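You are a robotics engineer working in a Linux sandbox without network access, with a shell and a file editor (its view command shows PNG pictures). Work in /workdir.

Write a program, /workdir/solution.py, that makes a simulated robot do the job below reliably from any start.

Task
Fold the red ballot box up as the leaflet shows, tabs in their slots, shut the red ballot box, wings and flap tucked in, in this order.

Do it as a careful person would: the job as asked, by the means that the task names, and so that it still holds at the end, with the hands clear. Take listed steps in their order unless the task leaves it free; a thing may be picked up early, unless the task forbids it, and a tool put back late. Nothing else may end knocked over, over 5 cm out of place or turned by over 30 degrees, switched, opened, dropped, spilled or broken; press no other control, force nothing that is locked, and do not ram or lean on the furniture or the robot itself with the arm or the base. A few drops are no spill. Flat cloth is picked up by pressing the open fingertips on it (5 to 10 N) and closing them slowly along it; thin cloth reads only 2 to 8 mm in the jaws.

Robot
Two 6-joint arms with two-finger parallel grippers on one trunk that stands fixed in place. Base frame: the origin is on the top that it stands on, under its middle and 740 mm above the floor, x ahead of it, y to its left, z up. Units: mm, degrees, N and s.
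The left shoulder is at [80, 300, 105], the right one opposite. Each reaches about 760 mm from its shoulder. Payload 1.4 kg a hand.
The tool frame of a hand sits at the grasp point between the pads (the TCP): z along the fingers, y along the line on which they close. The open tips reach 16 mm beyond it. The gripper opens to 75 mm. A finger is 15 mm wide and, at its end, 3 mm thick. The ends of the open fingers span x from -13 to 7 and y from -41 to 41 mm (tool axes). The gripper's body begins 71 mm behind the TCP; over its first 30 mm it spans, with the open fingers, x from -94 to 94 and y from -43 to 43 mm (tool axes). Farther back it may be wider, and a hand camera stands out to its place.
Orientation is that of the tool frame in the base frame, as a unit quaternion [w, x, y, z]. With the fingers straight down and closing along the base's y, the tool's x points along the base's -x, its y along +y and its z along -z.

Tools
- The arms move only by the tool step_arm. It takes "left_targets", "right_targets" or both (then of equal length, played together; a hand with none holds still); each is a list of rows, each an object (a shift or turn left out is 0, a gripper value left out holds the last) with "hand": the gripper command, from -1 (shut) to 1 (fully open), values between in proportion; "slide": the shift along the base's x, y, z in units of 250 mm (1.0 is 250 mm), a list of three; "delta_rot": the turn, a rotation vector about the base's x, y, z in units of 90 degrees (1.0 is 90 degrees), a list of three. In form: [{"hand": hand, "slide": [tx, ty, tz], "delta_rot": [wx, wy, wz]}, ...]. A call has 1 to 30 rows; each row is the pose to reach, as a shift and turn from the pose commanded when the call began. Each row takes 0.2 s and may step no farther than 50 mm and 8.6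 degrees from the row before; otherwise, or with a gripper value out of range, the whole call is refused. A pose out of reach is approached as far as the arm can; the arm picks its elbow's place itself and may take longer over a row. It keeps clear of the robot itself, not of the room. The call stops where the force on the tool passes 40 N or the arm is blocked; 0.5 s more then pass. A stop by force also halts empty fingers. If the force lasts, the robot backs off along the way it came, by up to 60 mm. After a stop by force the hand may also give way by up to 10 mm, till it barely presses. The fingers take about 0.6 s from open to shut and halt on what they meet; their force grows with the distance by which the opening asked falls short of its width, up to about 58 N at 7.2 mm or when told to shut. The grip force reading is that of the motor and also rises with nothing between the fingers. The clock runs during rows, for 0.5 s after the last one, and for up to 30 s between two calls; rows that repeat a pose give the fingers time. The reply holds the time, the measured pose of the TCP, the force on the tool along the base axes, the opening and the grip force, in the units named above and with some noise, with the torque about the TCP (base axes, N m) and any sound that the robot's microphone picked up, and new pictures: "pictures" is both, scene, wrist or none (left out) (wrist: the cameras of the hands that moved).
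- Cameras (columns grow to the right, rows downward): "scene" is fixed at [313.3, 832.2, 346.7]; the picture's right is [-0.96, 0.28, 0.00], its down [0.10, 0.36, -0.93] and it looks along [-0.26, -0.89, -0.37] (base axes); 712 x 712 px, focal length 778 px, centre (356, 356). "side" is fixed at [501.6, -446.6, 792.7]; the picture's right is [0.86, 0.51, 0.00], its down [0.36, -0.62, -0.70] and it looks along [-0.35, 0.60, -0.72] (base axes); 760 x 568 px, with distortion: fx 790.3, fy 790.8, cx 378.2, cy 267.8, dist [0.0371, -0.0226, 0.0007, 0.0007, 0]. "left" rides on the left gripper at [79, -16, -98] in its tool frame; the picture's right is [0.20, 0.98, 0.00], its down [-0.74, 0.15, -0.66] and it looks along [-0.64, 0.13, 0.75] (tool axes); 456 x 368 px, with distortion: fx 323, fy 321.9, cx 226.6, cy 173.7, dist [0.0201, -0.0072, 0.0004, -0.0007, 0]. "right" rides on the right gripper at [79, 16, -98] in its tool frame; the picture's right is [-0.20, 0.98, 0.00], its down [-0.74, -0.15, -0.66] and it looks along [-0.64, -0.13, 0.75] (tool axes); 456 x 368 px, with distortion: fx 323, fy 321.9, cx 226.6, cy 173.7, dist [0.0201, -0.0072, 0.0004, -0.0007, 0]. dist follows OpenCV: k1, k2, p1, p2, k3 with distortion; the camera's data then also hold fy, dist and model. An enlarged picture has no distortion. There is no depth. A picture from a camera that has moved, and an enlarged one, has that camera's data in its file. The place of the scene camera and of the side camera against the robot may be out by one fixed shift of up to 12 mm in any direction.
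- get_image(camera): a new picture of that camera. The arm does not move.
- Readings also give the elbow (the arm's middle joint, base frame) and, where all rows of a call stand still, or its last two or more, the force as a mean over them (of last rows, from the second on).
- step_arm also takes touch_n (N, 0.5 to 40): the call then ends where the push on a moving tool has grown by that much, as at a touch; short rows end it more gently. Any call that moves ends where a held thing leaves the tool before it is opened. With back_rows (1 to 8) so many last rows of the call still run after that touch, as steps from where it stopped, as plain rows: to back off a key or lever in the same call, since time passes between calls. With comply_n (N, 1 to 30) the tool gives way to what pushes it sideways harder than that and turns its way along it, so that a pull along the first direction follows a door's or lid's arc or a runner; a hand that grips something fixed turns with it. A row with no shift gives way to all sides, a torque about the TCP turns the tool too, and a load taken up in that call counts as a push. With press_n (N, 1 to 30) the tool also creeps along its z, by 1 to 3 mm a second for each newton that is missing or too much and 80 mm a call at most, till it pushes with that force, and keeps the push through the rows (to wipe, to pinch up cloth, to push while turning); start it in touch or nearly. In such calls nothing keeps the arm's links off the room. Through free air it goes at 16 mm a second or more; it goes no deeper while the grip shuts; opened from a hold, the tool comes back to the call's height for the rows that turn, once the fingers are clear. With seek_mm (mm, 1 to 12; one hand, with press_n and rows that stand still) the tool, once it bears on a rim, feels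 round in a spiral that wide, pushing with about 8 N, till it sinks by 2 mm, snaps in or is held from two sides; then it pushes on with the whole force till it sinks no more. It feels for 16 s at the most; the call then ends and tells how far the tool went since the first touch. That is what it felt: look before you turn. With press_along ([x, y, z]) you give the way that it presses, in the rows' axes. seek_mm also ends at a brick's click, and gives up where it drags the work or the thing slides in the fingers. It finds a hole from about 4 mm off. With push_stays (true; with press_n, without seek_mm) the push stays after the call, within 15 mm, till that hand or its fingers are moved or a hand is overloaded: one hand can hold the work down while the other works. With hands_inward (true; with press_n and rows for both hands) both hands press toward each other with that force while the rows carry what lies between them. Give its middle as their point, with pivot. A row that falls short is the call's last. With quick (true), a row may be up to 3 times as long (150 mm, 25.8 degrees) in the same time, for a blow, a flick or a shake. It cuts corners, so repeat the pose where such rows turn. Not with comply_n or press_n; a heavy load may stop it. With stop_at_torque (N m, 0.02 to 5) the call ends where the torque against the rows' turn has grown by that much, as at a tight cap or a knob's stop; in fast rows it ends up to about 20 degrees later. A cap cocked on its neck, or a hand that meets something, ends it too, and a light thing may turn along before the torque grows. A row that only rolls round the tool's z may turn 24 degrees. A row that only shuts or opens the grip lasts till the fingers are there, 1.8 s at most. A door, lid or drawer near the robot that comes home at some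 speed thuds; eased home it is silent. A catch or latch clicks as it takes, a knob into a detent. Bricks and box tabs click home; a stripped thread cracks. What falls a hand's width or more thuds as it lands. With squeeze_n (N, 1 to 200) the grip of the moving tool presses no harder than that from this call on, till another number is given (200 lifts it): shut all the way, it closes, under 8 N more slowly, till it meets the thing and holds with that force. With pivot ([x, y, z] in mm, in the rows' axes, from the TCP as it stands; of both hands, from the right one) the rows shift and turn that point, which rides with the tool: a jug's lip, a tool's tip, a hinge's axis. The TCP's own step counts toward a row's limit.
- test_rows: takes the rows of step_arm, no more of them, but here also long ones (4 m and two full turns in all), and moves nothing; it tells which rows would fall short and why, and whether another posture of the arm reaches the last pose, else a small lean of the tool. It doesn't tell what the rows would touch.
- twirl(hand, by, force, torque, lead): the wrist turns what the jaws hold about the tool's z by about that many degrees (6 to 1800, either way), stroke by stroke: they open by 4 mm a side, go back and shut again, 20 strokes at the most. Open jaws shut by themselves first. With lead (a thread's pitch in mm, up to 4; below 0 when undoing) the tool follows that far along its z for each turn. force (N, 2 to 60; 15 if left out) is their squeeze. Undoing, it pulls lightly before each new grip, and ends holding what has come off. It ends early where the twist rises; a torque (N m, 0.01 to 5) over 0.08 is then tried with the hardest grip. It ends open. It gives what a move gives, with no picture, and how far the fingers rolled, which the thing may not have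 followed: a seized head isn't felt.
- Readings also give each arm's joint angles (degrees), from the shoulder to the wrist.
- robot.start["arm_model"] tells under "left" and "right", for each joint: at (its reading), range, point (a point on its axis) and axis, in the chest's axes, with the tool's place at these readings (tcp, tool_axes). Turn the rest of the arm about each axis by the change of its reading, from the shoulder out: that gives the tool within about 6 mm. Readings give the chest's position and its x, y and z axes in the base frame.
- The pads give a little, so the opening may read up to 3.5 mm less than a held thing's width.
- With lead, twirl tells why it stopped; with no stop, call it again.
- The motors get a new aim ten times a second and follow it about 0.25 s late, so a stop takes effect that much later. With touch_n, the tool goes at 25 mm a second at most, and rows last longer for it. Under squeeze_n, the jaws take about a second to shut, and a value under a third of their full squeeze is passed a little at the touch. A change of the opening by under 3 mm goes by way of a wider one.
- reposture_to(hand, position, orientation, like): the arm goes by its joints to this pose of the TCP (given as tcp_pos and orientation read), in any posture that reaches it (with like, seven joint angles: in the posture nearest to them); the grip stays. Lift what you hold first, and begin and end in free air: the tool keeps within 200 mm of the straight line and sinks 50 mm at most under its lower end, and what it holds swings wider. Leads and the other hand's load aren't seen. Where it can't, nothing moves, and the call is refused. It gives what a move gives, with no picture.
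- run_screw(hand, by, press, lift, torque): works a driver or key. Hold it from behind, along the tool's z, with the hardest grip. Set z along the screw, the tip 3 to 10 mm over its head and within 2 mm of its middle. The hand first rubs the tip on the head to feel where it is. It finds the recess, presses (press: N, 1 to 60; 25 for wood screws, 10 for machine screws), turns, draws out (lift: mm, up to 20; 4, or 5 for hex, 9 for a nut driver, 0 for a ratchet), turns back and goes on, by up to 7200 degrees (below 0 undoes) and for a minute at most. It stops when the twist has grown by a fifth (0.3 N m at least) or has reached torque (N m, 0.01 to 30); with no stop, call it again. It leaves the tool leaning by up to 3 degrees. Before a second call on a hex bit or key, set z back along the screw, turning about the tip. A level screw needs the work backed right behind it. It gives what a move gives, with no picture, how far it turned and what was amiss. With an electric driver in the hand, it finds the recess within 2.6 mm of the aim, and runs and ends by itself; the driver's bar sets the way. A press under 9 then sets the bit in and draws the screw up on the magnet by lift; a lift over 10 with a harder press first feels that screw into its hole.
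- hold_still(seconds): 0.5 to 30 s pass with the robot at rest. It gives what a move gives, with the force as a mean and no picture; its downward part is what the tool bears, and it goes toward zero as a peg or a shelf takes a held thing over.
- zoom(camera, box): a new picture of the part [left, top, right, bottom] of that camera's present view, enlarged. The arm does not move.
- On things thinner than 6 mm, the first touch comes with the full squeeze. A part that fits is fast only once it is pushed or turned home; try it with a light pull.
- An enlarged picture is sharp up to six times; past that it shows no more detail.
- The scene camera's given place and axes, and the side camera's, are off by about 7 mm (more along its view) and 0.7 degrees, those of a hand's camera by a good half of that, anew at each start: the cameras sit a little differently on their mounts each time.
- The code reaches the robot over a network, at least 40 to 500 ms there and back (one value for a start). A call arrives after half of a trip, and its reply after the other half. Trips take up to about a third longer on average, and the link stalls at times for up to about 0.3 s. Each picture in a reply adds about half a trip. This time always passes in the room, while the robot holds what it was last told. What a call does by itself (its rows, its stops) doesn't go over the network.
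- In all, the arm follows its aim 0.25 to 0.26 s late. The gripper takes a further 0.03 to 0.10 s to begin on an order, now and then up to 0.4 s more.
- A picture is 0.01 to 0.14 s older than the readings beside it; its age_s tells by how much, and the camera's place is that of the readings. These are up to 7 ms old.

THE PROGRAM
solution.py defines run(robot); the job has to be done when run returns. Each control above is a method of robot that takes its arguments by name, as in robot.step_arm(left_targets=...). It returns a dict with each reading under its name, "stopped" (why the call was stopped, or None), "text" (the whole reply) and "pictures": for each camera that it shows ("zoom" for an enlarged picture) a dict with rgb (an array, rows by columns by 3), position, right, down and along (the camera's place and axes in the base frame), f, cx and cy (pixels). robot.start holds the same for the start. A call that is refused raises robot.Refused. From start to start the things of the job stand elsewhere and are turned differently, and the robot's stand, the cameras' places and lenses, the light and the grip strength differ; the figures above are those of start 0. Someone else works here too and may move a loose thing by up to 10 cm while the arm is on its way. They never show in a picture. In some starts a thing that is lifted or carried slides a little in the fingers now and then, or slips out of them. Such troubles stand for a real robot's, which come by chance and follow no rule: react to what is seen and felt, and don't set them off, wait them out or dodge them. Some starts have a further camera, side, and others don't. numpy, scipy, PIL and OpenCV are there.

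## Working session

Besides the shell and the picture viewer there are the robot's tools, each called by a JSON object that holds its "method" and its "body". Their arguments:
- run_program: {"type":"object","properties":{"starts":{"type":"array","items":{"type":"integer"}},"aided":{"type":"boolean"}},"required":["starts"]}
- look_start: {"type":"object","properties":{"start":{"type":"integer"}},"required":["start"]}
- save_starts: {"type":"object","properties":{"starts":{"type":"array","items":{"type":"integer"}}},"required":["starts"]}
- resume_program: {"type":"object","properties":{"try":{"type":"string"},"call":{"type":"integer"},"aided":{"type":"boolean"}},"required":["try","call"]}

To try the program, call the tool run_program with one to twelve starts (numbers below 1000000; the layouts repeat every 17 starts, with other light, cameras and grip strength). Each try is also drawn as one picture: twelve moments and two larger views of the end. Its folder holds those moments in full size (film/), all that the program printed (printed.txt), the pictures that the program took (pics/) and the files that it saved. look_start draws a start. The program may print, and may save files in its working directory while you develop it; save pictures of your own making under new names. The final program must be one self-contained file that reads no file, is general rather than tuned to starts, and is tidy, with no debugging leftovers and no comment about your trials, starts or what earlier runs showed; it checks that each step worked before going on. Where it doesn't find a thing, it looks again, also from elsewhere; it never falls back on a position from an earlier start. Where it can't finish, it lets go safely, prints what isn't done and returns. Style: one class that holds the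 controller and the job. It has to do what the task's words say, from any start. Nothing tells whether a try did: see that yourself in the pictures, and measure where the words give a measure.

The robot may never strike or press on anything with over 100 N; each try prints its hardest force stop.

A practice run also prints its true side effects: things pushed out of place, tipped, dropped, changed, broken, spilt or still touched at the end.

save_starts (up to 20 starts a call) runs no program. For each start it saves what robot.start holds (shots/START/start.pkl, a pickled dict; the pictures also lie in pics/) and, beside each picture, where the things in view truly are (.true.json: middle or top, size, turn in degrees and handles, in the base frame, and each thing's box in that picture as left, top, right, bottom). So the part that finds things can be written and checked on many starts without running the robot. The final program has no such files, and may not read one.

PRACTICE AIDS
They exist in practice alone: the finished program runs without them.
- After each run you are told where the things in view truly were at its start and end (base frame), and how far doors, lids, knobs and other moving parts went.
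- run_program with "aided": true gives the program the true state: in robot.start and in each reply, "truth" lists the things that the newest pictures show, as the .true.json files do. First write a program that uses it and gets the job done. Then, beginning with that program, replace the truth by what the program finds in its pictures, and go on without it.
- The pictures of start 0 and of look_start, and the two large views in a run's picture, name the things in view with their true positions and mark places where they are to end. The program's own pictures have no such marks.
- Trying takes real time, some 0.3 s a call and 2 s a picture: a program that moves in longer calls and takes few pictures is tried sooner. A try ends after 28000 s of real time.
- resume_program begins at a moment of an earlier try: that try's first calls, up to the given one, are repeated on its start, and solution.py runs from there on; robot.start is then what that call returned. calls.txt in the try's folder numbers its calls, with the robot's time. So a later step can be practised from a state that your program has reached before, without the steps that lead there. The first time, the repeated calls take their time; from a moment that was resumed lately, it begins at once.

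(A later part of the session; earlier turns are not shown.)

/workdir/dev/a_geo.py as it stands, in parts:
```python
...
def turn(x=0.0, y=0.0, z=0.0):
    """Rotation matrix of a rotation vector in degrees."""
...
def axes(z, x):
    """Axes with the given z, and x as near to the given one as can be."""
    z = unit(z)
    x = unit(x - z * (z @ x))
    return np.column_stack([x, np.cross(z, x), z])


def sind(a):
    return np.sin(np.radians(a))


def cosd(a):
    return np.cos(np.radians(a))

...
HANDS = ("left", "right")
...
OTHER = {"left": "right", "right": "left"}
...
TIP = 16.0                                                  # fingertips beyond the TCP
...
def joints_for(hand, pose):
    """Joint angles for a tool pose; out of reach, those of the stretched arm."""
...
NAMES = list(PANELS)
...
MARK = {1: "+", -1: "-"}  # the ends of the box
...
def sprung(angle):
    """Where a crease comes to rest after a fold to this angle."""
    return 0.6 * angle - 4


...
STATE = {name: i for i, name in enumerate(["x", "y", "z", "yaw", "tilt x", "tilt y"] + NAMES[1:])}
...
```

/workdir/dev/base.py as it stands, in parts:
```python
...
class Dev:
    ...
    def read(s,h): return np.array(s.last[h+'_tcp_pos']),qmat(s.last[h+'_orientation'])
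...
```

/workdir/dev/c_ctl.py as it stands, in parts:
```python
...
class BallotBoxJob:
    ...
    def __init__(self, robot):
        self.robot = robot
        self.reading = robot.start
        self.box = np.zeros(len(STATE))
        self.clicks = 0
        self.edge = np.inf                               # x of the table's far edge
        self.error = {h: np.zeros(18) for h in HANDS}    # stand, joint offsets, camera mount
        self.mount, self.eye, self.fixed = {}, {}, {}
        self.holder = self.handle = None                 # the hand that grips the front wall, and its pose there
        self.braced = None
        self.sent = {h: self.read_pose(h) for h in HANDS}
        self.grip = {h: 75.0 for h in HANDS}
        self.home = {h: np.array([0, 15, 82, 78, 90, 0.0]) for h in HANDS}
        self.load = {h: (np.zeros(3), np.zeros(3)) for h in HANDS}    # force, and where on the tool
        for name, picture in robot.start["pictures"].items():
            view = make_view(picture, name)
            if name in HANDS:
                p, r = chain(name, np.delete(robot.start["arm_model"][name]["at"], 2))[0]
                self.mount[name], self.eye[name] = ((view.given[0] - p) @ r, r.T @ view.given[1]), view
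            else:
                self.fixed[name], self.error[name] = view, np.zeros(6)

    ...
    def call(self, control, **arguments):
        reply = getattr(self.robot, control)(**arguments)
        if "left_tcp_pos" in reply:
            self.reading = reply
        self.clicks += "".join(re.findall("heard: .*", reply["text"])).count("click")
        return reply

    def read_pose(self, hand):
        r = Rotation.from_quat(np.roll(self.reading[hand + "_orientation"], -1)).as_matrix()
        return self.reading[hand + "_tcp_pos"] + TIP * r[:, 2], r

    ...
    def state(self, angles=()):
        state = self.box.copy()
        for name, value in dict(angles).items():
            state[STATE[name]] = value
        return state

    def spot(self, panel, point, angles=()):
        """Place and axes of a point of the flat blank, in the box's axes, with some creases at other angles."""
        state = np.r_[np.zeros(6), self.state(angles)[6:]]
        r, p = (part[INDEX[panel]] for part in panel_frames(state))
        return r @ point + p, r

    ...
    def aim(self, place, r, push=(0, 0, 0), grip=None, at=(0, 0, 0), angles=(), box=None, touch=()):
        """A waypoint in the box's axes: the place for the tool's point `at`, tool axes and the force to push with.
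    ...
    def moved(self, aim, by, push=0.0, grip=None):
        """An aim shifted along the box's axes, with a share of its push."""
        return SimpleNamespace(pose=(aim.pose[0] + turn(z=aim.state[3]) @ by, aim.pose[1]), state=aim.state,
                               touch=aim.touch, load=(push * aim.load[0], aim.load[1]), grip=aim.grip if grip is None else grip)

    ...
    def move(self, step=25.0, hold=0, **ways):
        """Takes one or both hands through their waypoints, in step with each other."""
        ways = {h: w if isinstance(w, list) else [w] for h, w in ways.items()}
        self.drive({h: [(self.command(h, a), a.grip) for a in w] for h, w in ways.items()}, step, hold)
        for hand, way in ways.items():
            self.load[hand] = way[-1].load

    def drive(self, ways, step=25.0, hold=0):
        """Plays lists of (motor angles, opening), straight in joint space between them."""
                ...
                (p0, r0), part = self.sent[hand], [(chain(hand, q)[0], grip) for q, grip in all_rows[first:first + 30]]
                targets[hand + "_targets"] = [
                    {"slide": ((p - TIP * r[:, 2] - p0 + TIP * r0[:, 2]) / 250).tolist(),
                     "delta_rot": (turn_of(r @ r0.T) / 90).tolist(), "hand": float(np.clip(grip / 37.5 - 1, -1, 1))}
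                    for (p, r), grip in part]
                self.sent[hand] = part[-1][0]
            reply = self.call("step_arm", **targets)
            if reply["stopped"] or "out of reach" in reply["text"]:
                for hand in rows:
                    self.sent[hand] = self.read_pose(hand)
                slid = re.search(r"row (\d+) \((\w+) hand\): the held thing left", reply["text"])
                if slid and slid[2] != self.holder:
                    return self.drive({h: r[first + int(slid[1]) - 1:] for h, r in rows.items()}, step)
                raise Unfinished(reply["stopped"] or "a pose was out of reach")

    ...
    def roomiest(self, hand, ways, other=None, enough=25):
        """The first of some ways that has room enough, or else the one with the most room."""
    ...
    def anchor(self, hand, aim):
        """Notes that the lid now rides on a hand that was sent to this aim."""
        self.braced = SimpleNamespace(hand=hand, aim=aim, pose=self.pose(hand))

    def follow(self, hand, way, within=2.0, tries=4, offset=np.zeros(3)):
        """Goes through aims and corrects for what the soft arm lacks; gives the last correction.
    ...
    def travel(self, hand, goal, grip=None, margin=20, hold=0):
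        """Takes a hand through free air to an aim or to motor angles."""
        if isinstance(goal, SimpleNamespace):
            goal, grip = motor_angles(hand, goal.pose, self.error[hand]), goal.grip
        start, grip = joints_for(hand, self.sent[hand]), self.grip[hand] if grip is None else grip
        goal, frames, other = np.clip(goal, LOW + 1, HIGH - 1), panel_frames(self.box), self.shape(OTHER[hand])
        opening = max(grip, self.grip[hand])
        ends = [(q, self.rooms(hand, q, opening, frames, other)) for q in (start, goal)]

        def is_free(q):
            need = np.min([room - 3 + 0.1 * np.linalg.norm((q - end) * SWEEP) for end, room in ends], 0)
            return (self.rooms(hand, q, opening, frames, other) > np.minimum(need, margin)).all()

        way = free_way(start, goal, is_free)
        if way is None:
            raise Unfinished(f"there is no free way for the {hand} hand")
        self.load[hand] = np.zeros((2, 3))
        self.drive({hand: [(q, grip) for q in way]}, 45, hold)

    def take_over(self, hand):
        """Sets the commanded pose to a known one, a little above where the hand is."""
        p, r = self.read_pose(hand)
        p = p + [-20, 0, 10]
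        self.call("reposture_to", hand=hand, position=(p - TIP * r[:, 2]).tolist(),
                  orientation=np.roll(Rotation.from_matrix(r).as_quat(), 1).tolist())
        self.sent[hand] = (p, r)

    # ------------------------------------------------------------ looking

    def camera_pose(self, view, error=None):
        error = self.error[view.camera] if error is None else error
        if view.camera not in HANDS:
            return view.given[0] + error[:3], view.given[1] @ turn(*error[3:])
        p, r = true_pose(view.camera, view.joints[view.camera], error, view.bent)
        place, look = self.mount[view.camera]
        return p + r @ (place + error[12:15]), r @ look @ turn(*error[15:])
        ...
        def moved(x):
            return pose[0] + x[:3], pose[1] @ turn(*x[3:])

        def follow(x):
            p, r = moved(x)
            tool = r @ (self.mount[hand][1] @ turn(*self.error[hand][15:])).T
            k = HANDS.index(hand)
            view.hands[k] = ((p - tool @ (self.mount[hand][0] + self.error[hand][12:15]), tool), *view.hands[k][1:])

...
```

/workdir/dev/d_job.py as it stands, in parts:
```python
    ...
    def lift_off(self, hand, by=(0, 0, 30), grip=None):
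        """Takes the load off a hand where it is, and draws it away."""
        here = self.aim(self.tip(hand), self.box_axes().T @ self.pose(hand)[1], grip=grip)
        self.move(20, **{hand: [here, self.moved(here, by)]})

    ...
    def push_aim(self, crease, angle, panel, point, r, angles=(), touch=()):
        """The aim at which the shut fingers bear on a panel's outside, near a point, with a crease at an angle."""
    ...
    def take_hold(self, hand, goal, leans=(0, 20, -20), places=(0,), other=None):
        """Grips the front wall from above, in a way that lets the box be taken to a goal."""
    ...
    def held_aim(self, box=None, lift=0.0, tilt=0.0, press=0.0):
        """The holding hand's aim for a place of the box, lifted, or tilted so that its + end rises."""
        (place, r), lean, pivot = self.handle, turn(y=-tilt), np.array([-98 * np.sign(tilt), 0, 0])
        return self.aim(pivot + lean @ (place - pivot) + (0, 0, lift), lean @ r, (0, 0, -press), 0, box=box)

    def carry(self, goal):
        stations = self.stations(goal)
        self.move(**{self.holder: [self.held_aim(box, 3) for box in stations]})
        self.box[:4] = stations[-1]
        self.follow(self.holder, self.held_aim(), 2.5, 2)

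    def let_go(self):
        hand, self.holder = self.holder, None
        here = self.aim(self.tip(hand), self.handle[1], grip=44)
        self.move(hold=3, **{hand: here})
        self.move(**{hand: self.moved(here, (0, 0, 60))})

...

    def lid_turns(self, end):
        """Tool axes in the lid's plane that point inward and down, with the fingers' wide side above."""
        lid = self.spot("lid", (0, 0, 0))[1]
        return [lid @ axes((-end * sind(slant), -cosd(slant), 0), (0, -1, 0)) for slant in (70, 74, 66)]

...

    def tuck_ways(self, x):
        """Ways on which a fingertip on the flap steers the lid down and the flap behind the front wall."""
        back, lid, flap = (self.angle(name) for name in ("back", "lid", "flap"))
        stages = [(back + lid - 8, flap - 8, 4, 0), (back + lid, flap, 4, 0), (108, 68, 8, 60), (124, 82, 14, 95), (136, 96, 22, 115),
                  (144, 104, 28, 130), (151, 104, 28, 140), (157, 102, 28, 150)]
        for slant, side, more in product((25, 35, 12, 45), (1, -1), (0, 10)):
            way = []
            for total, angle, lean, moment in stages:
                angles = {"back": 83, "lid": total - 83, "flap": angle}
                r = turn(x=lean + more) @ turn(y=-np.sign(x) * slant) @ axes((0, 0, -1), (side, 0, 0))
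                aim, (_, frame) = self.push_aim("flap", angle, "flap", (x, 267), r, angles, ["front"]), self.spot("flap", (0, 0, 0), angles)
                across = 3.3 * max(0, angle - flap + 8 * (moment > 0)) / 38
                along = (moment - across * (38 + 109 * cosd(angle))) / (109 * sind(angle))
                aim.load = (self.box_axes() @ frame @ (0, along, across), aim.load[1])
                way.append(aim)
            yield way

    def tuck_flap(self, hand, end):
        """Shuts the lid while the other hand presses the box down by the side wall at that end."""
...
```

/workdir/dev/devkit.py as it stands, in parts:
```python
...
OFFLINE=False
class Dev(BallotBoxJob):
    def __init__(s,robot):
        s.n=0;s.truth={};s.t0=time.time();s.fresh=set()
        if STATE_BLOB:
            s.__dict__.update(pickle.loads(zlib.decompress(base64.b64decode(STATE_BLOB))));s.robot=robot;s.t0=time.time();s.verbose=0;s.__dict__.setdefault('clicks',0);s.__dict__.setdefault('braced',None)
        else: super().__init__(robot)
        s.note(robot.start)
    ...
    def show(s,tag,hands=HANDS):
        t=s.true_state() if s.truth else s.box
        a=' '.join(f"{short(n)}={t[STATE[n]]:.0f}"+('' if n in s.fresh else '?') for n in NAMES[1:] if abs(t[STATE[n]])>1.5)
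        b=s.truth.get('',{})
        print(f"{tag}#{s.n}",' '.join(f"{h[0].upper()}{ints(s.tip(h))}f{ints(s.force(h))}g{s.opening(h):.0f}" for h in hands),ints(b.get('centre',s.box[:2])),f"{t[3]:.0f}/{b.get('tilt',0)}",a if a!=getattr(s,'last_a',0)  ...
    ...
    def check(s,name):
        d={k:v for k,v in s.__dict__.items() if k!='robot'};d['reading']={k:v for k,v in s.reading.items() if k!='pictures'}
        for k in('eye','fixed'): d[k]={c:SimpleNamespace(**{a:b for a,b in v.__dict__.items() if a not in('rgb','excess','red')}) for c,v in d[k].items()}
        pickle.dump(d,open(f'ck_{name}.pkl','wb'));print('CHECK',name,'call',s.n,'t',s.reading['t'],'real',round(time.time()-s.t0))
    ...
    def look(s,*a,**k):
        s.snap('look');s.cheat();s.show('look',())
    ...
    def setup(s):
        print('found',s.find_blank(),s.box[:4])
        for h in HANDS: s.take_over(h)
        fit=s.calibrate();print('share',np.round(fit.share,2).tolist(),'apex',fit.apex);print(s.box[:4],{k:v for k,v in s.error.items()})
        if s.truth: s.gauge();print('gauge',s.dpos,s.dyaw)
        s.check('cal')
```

```bash
cd /workdir && python3 - <<'E'
p='/workdir/dev/c_ctl.py';s=open(p).read()
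s=s.replace('''                for hand in rows:
                    self.sent[hand] = self.read_pose(hand)
                slid = re.search(r"row (\\d+) \\((\\w+) hand\\): the held thing left", reply["text"])
                if slid and slid[2] != self.holder:
                    return self.drive({h: r[first + int(slid[1]) - 1:] for h, r in rows.items()}, step)
''','''                rest = {h: [(joints_for(h, self.sent[h]), None)] for h in HANDS}
                self.sent, self.unsure = {h: self.read_pose(h) for h in HANDS}, set(HANDS)
                slid = re.search(r"row (\\d+) \\((\\w+) hand\\): the held thing left", reply["text"])
                if slid and slid[2] != self.holder:
                    return self.drive({**rest, **{h: r[first + int(slid[1]) - 1:] for h, r in rows.items()}}, step)
''')
s=s.replace('''        self.drive({hand: [(q, grip) for q in way]}, 45, hold)
''','''        self.drive({hand: [(q, grip) for q in way]}, 45, hold)
        if hand in self.unsure:
            self.take_over(hand, self.sent[hand])
''')
a=s.index("    def take_over(");b=s.index("    # ------------------------------------------------------------ looking")
s=s[:a]+'''    def take_over(self, hand, pose):
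        """Sets the commanded pose, which the robot does not tell, to a known one near the hand."""
        p, r = self.sent[hand] = pose
        self.call("reposture_to", hand=hand, position=(p - TIP * r[:, 2]).tolist(),
                  orientation=np.roll(Rotation.from_matrix(r).as_quat(), 1).tolist())
        self.unsure.discard(hand)

'''+s[b:]
s=s.replace("        self.braced = None\n        self.sent","        self.braced = None\n        self.unsure = set()\n        self.sent")
open(p,'w').write(s)
p='/workdir/dev/devkit.py';s=open(p).read()
s=s.replace("s.__dict__.setdefault('braced',None)","s.__dict__.setdefault('braced',None);s.__dict__.setdefault('unsure',set(HANDS))")
s=s.replace("for h in HANDS: s.take_over(h)","for h in HANDS: s.take_over(h,(s.sent[h][0]+[-20,0,10],s.sent[h][1]))")
s=s.replace('''for n in NAMES[1:] if abs(t[STATE[n]])>1.5)''','''for n in NAMES[1:] if abs(t[STATE[n]])>1.5 and not(n[-1] in '+-' and n[:4]!='wing' and t[STATE['top'+n[-1]]]>79 and t[STATE['inner'+n[-1]]]>93 and tag!='seat'))''')
open(p,'w').write(s)

p='/workdir/dev/d_job.py';s=open(p).read()
a=s.index("    def lid_turns(");b=s.index("    def tuck_ways(")
s=s[:a]+'''    def beside_lid(self, end, steps, touch):
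        """Ways in from the side of the upright lid; a step is (x, y, z on the lid, opening, wing's angle, force on it)."""
        wing, upright = "wing" + MARK[end], {"lid": 90 - self.angle("back")}
        origin, lid = self.spot("lid", (0, 0, 0), upright)
        for slant in (52, 60, 44):
            r = lid @ axes((-end * sind(slant), -cosd(slant), 0), (0, 1, 0))
            yield [self.aim(origin + lid @ (x * end, y, z), r, lid @ (-end * sind(angle), 0, cosd(angle)) * force, grip,
                            (0, np.sign(r[:, 1] @ lid[:, 2]) * grip / 2, 0), {wing: angle, **upright}, touch=[wing, *touch])
                   for x, y, z, grip, angle, force in steps]

    def flap_ways(self, end):
        for lean, slant, side in product((30, 42, 18), (0, 15, -15), (1, -1)):
            r = turn(x=slant) @ turn(y=end * lean) @ axes((0, 0, -1), (side, 0, 0))
            yield [self.push_aim("flap", a, "flap", (0, 272), r) for a in (self.angle("flap") - 24, 15, 40, 65, 88, 106)]

    def crease_flap(self, hand, end):
        """One hand grips the lid across the flat wing at that end, and the other pushes the flap over."""
        other = OTHER[hand]
        steps = [(x, y, z, grip, 0, 0) for x, y, z, grip in ((150, 215, 26, 60), (68, 176, 28, 60), (68, 176, 0, 0))]
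        way = self.roomiest(hand, self.beside_lid(end, steps, ["lid", "flap"]), enough=14)
        self.travel(hand, way[0])
        offset = self.follow(hand, way[1], 2.5, 2)
        self.move(hold=4, **{hand: self.moved(way[2], offset)})
        self.box[STATE["lid"]] = way[2].state[STATE["lid"]]
        self.let_go()
        self.anchor(hand, self.moved(way[2], offset));self.look();self.check('clamp')
        push = self.roomiest(other, self.flap_ways(-end), enough=18)
        self.travel(other, push[0])
        self.verbose=2
        self.follow(other, push[1:], 2, 2)
        self.verbose=0
        self.follow(other, [self.moved(a, (0, 8, 4)) for a in push[-2:-5:-1]], 99, 0)
        self.box[STATE["flap"]], self.braced = sprung(106), None
        self.lift_off(other, (-30 * end, 0, 20))
        self.move(hold=3, **{hand: self.moved(way[1], offset)})
        self.move(**{hand: self.moved(way[0], offset)})

    def fold_wing(self, hand, end):
        """Sweeps a wing round with one finger, pinches it toward the lid and lets it spring back."""
        steps = [(x, 160, *rest) for x, *rest in (
            (150, -28, 56, 0, 0), (120, -22, 56, 0, 0), (120, 14, 56, 20, 1.2), (110, 32, 56, 52, 2.4), (88, 38, 56, 90, 3),
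            (70, 34, 48, 116, 3), (59, 25, 34, 138, 2), (54, 12.5, 14, 161, 0),
            (54, 22, 27, 161, 0), (54, 36, 41, 140, 0), (56, 50, 55, 120, 0), (62, 68, 74, 95, 0))]
        way = self.roomiest(hand, self.beside_lid(end, steps, ["lid"]), enough=14)
        self.travel(hand, way[0])
        self.verbose=2
        offset = self.follow(hand, way[1:7], 3, 2)
        self.follow(hand, way[7], 99, 0, offset)
        self.verbose=0
        self.move(6, **{hand: [self.moved(a, offset) for a in way[8:]]})
        self.move(**{hand: self.moved(way[-1], (75 * end, 0, 45))})
        self.box[STATE["wing" + MARK[end]]] = 95
        self.look()

'''+s[b:]
open(p,'w').write(s)
E
cat > dev/exp.py <<'E'
def run(robot):
    s=Dev(robot);s.home={h:np.array([0,15,82,78,90,0.]) for h in HANDS}
    s.travel('right',s.home['right'])
    g=(225,15,-77);s.carry(g);s.look()
    s.crease_flap('right',1)
    for h in HANDS: s.travel(h,s.home[h])
    s.look();s.check('flap')
    s.take_hold('left',g,(38,),(-38,));s.carry(g);s.move(left=s.held_aim(press=6));s.look()
    s.fold_wing('right',1);s.check('wing1')
    s.travel('right',s.home['right'])
    g=(225,-15,-103);s.carry(g);s.let_go();s.travel('left',s.home['left']);s.look()
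    s.take_hold('right',g,(-38,),(38,));s.carry(g);s.move(right=s.held_aim(press=6));s.look()
    s.fold_wing('left',-1);s.travel('left',s.home['left'])
    s.carry((238,0,-92));s.let_go();s.travel('right',s.home['right'])
    s.look();s.check('wings')
    if not OFFLINE: return
    s.tuck_flap('left',1)
E
./mk 044_start11 roll2 && time python3 dev/off.py | grep -v drift
```

```text
/workdir/runs/044_start11/ck_roll2.pkl call 367
 plan right [31,164,238,92,119,12] z [-69,0,-72] x [-72,-0,69] q [19,5,116,53,43,100] 0.0s
 plan left [39,137,209,39,204,37] z [50,0,-87] x [-87,-0,-50] q [51,-1,97,62,79,-21] 0.0s
 plan left [86,66,82,234,50,18] z [62,-0,-79] x [-79,0,-62] q [63,-19,146,18,81,-9] 0.0s
 plan right [45,145,197,73,86,25] z [-79,0,-62] x [-62,-0,79] q [19,1,129,41,35,101] 0.1s
 plan right [81,51,82,246,50,17] z [-62,-0,-79] x [79,-0,-62] q [65,-23,148,17,79,-8] 0.0s
 plan left [37,164,197,73,86,25] z [79,0,-62] x [62,-0,79] q [20,5,126,43,38,104] 0.1s
 plan left [51,139,51,51,102,27] z [42,56,-71] x [-91,26,-33] q [83,1,125,23,123,-24] 0.1s
 plan right [105,81,194,57,69,13] z [-74,-17,-65] x [0,-97,26] q [13,4,136,39,61,20] 0.1s
 plan left [48,124,113,42,104,39] z [0,34,-94] x [-100,0,0] q [73,18,97,61,108,-18] 0.0s
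real	0m4.381s
user	0m4.403s
sys	0m0.064s
```

{"method": "resume_program", "body": {"try": "044_start11", "call": 367, "aided": true}}

```text
start 11: the program ran to its end; ended at 811 s after 119 calls; force stops 0; side effects: none; picture: runs/047_start11/film.png
truly, at the start (base frame, mm): red ballot box middle [186.0, 17.0, 2.0], turned 80.0 degrees; red ballot box right inner wall middle [223.0, 212.0, 2.0], turned to 0.0 degrees (shut 90.0, open 0.0); red ballot box right front ear middle [293.0, 119.0, 2.0], turned to -0.0 degrees (shut 90.0, open 0.0); red ballot box right wall top middle [216.0, 179.0, 2.0], turned to 0.0 degrees (shut 90.0, open 0.0); red ballot box left front ear middle [250.0, -117.0, 2.0], turned to -0.0 degrees (shut 90.0, open 0.0); red ballot box right outer wall middle [210.0, 144.0, 2.0], turned to -0.0 degrees (shut 90.0, open 0.0); red ballot box left inner wall middle [150.0, -179.0, 2.0], turned to 0.0 degrees (shut 90.0, open 0.0); red ballot box left wall top middle [157.0, -146.0, 2.0], turned to 0.0 degrees (shut 90.0, open 0.0); red ballot box left outer wall middle [163.0, -111.0, 2.0], turned to -0.0 degrees (shut 90.0, open 0.0); red ballot box right back ear middle [123.0, 150.0, 2.0], turned to -0.0 degrees (shut 90.0, open 0.0); red ballot box front wall middle [273.0, 1.0, 2.0], turned to 0.0 degrees (shut 90.0, open 0.0); red ballot box left back ear middle [80.0, -86.0, 2.0], turned to 0.0 degrees (shut 90.0, open 0.0); red ballot box right lid wing middle [34.0, 157.0, 2.0], turned to 0.0 degrees (shut 90.0, open 0.0); red ballot box back wall middle [100.0, 32.0, 2.0], turned to -0.0 degrees (shut 90.0, open 0.0)
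truly, at the end (base frame, mm): red ballot box middle [234.0, -4.0, 2.0], turned -92.0 degrees; red ballot box right lid wing middle [264.0, -92.0, 120.0], turned to 90.8 degrees (shut 90.0, open 0.0); red ballot box left lid wing middle [271.0, 82.0, 120.0], turned to 89.2 degrees (shut 90.0, open 0.0); red ballot box right back ear middle [262.0, -101.0, 32.0], turned to 89.5 degrees (shut 90.0, open 0.0); red ballot box right wall top middle [230.0, -99.0, 65.0], turned to 80.9 degrees (shut 90.0, open 0.0); red ballot box left wall top middle [238.0, 91.0, 65.0], turned to 85.5 degrees (shut 90.0, open 0.0); red ballot box right outer wall middle [230.0, -103.0, 33.0], turned to 89.6 degrees (shut 90.0, open 0.0); red ballot box right inner wall middle [231.0, -96.0, 35.0], turned to 98.4 degrees (shut 90.0, open 0.0); red ballot box left outer wall middle [238.0, 94.0, 33.0], turned to 89.6 degrees (shut 90.0, open 0.0); red ballot box left inner wall middle [238.0, 87.0, 34.0], turned to 93.8 degrees (shut 90.0, open 0.0); red ballot box right front ear middle [199.0, -98.0, 32.0], turned to 89.5 degrees (shut 90.0, open 0.0); red ballot box lid middle [291.0, -7.0, 120.0], turned to -0.6 degrees (shut 90.0, open 0.0); red ballot box tuck flap middle [291.0, -7.0, 202.0], turned to 0.4 degrees (shut 90.0, open 0.0); red ballot box back wall middle [291.0, -7.0, 33.0], turned to 90.3 degrees (shut 90.0, open 0.0); red ballot box front wall middle [178.0, -2.0, 33.0], turned to 90.1 degrees (shut 90.0, open 0.0)
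truly, parts that move: red ballot box right inner wall turns from 90 (shut) to 0 (open) degrees: 0 at the start, 0 to 98.4 on the way, 98.4 at the end; red ballot box right front ear turns from 90 (shut) to 0 (open) degrees: -0 at the start, -0 to 89.5 on the way, 89.5 at the end; red ballot box right wall top turns from 90 (shut) to 0 (open) degrees: 0 at the start, 0 to 80.9 on the way, 80.9 at the end; red ballot box left front ear turns from 90 (shut) to 0 (open) degrees: -0 at the start, -0 to 89.5 on the way, 89.5 at the end; red ballot box right outer wall turns from 90 (shut) to 0 (open) degrees: -0 at the start, -0 to 89.6 on the way, 89.6 at the end; red ballot box left inner wall turns from 90 (shut) to 0 (open) degrees: 0 at the start, 0 to 94 on the way, 93.8 at the end; red ballot box left wall top turns from 90 (shut) to 0 (open) degrees: 0 at the start, 0 to 85.5 on the way, 85.5 at the end; red ballot box left outer wall turns from 90 (shut) to 0 (open) degrees: -0 at the start, -0 to 89.6 on the way, 89.6 at the end
[-1,8,17]
 lack[1,0,13]off[6,19,15]#389 L[-2,35,202]f[1,1,1]g0 [236,36,18] -78/8 F=90 B=85 L=-3
   drift [-3,1,22]
 lack[-2,-16,13]off[7,19,25]#391 L[-0,38,190]f[0,0,0]g0 [229,37,24] -77/8 
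   drift [-4,-3,19]
 lack[-3,-17,5]off[5,10,25]#393 L[-1,35,182]f[1,-0,3]g0 [224,35,20] -77/8 
   drift [-4,-4,19]
 lack[-3,-13,4]off[3,0,25]#395 L[-1,29,182]f[1,1,2]g0 [223,35,20] -76/8 
   drift [-4,-5,18]
 lack[0,-2,5]off[1,-9,25]#397 L[-4,19,181]f[1,2,2]g0 [223,34,19] -76/9 F=90 B=85 L=-3 P=2
look#407  [222,19,2] -78/0 F=90 B=85 L=-3
CHECK flap call 407 t 688.8 real 217
look#416  [225,13,2] -77/0 
 lack[-2,-2,4]off[0,0,0]#419 R[122,113,101]f[1,1,0]g56 [225,13,2] -77/0 
 lack[0,-2,1]off[-2,-1,3]#421 R[120,78,104]f[2,2,1]g55 [225,13,3] -77/1 F=90 B=91 L=2 w+=11
 lack[-3,-2,1]off[-2,-3,4]#423 R[113,60,104]f[3,4,-2]g55 [223,13,3] -77/1 F=91 B=91 L=4 w+=37
 lack[-0,-3,-1]off[-4,-4,5]#425 R[88,55,106]f[3,3,-1]g55 [223,13,3] -77/1 F=91 B=91 L=2 w+=92
 lack[3,3,-2]off[-4,-7,4]#427 R[67,48,107]f[1,1,-0]g49 [223,14,2] -77/1 F=91 B=91 L=-4 w+=126
 lack[0,2,-3]off[-2,-4,3]#429 R[59,51,108]f[2,-0,-1]g33 [223,14,2] -77/0 F=90 B=91 L=-5 w+=144
 lack[0,1,-3]off[-2,-2,0]#431 R[59,52,107]f[2,-2,0]g34 [223,14,2] -77/0 F=90 B=91 L=-6 w+=144
 lack[1,0,-2]off[-1,-1,-2]#433 R[58,53,107]f[2,-1,0]g34 [223,14,2] -77/0 F=90 B=91 L=-6 w+=147
 lack[-0,3,-1]off[-1,-1,-2]#435 R[54,54,105]f[1,-1,1]g14 [224,14,2] -77/0 F=90 B=90 L=-4 w+=162
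look#439  [224,14,2] -77/0 F=90 B=90 L=-4 w+=91
CHECK wing1 call 439 t 732.7 real 384
look#449  [224,-17,2] -103/0 
look#457  [222,-18,2] -103/0 F=90 B=90 L=-3 w+=91
 lack[2,-1,3]off[0,0,0]#460 L[-122,108,102]f[-0,1,-1]g56 [222,-18,2] -103/0 
 lack[1,-2,-1]off[2,-1,2]#462 L[-121,73,106]f[-2,2,-0]g55 [222,-18,3] -103/1 F=91 B=91 L=4 w+=91 w-=12
 lack[3,-5,1]off[2,-3,2]#464 L[-113,58,104]f[-3,4,-1]g55 [222,-18,3] -103/1 F=91 B=91 L=9 w+=91 w-=39
 lack[-2,-1,-1]off[4,-7,2]#466 L[-86,47,106]f[-2,2,-0]g56 [222,-18,3] -103/1 F=91 B=91 L=4 w+=91 w-=104
 lack[-3,5,-2]off[3,-8,2]#468 L[-67,42,107]f[-2,0,0]g48 [222,-18,2] -104/1 F=91 B=91 L=-2 w+=91 w-=127
 lack[0,2,-3]off[1,-4,1]#470 L[-59,47,108]f[-2,-0,0]g34 [222,-19,2] -104/1 F=91 B=91 L=-3 w+=91 w-=145
 lack[0,0,-2]off[1,-3,-2]#472 L[-59,48,107]f[-1,-2,0]g34 [222,-19,2] -104/0 F=90 B=91 L=-3 w+=91 w-=145
 lack[2,2,-2]off[1,-3,-2]#474 L[-56,49,107]f[-2,-1,2]g14 [222,-19,2] -104/0 F=90 B=90 w+=91 w-=162
look#478  [222,-19,2] -104/0 F=90 B=90 w+=91 w-=89
look#486  [234,-4,2] -92/0 
CHECK wings call 486 t 809.9 real 643
```

```bash
cd /workdir && ls && wc -l dev/*.py
```

```text
dev
mk
pics
runs
shots
solution.py
start0
v
   373 dev/a_geo.py
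   177 dev/b_vis.py
    85 dev/base.py
   466 dev/c_ctl.py
    26 dev/cal1.py
    33 dev/cal2.py
    32 dev/cal3.py
   375 dev/d_job.py
    96 dev/devkit.py
    32 dev/dry.py
    17 dev/exp.py
    15 dev/geo.py
    39 dev/kin.py
    17 dev/mont.py
    27 dev/off.py
    60 dev/old_drag.py
    19 dev/rect.py
     9 dev/t_find.py
   165 dev/vis.py
  2063 total
```

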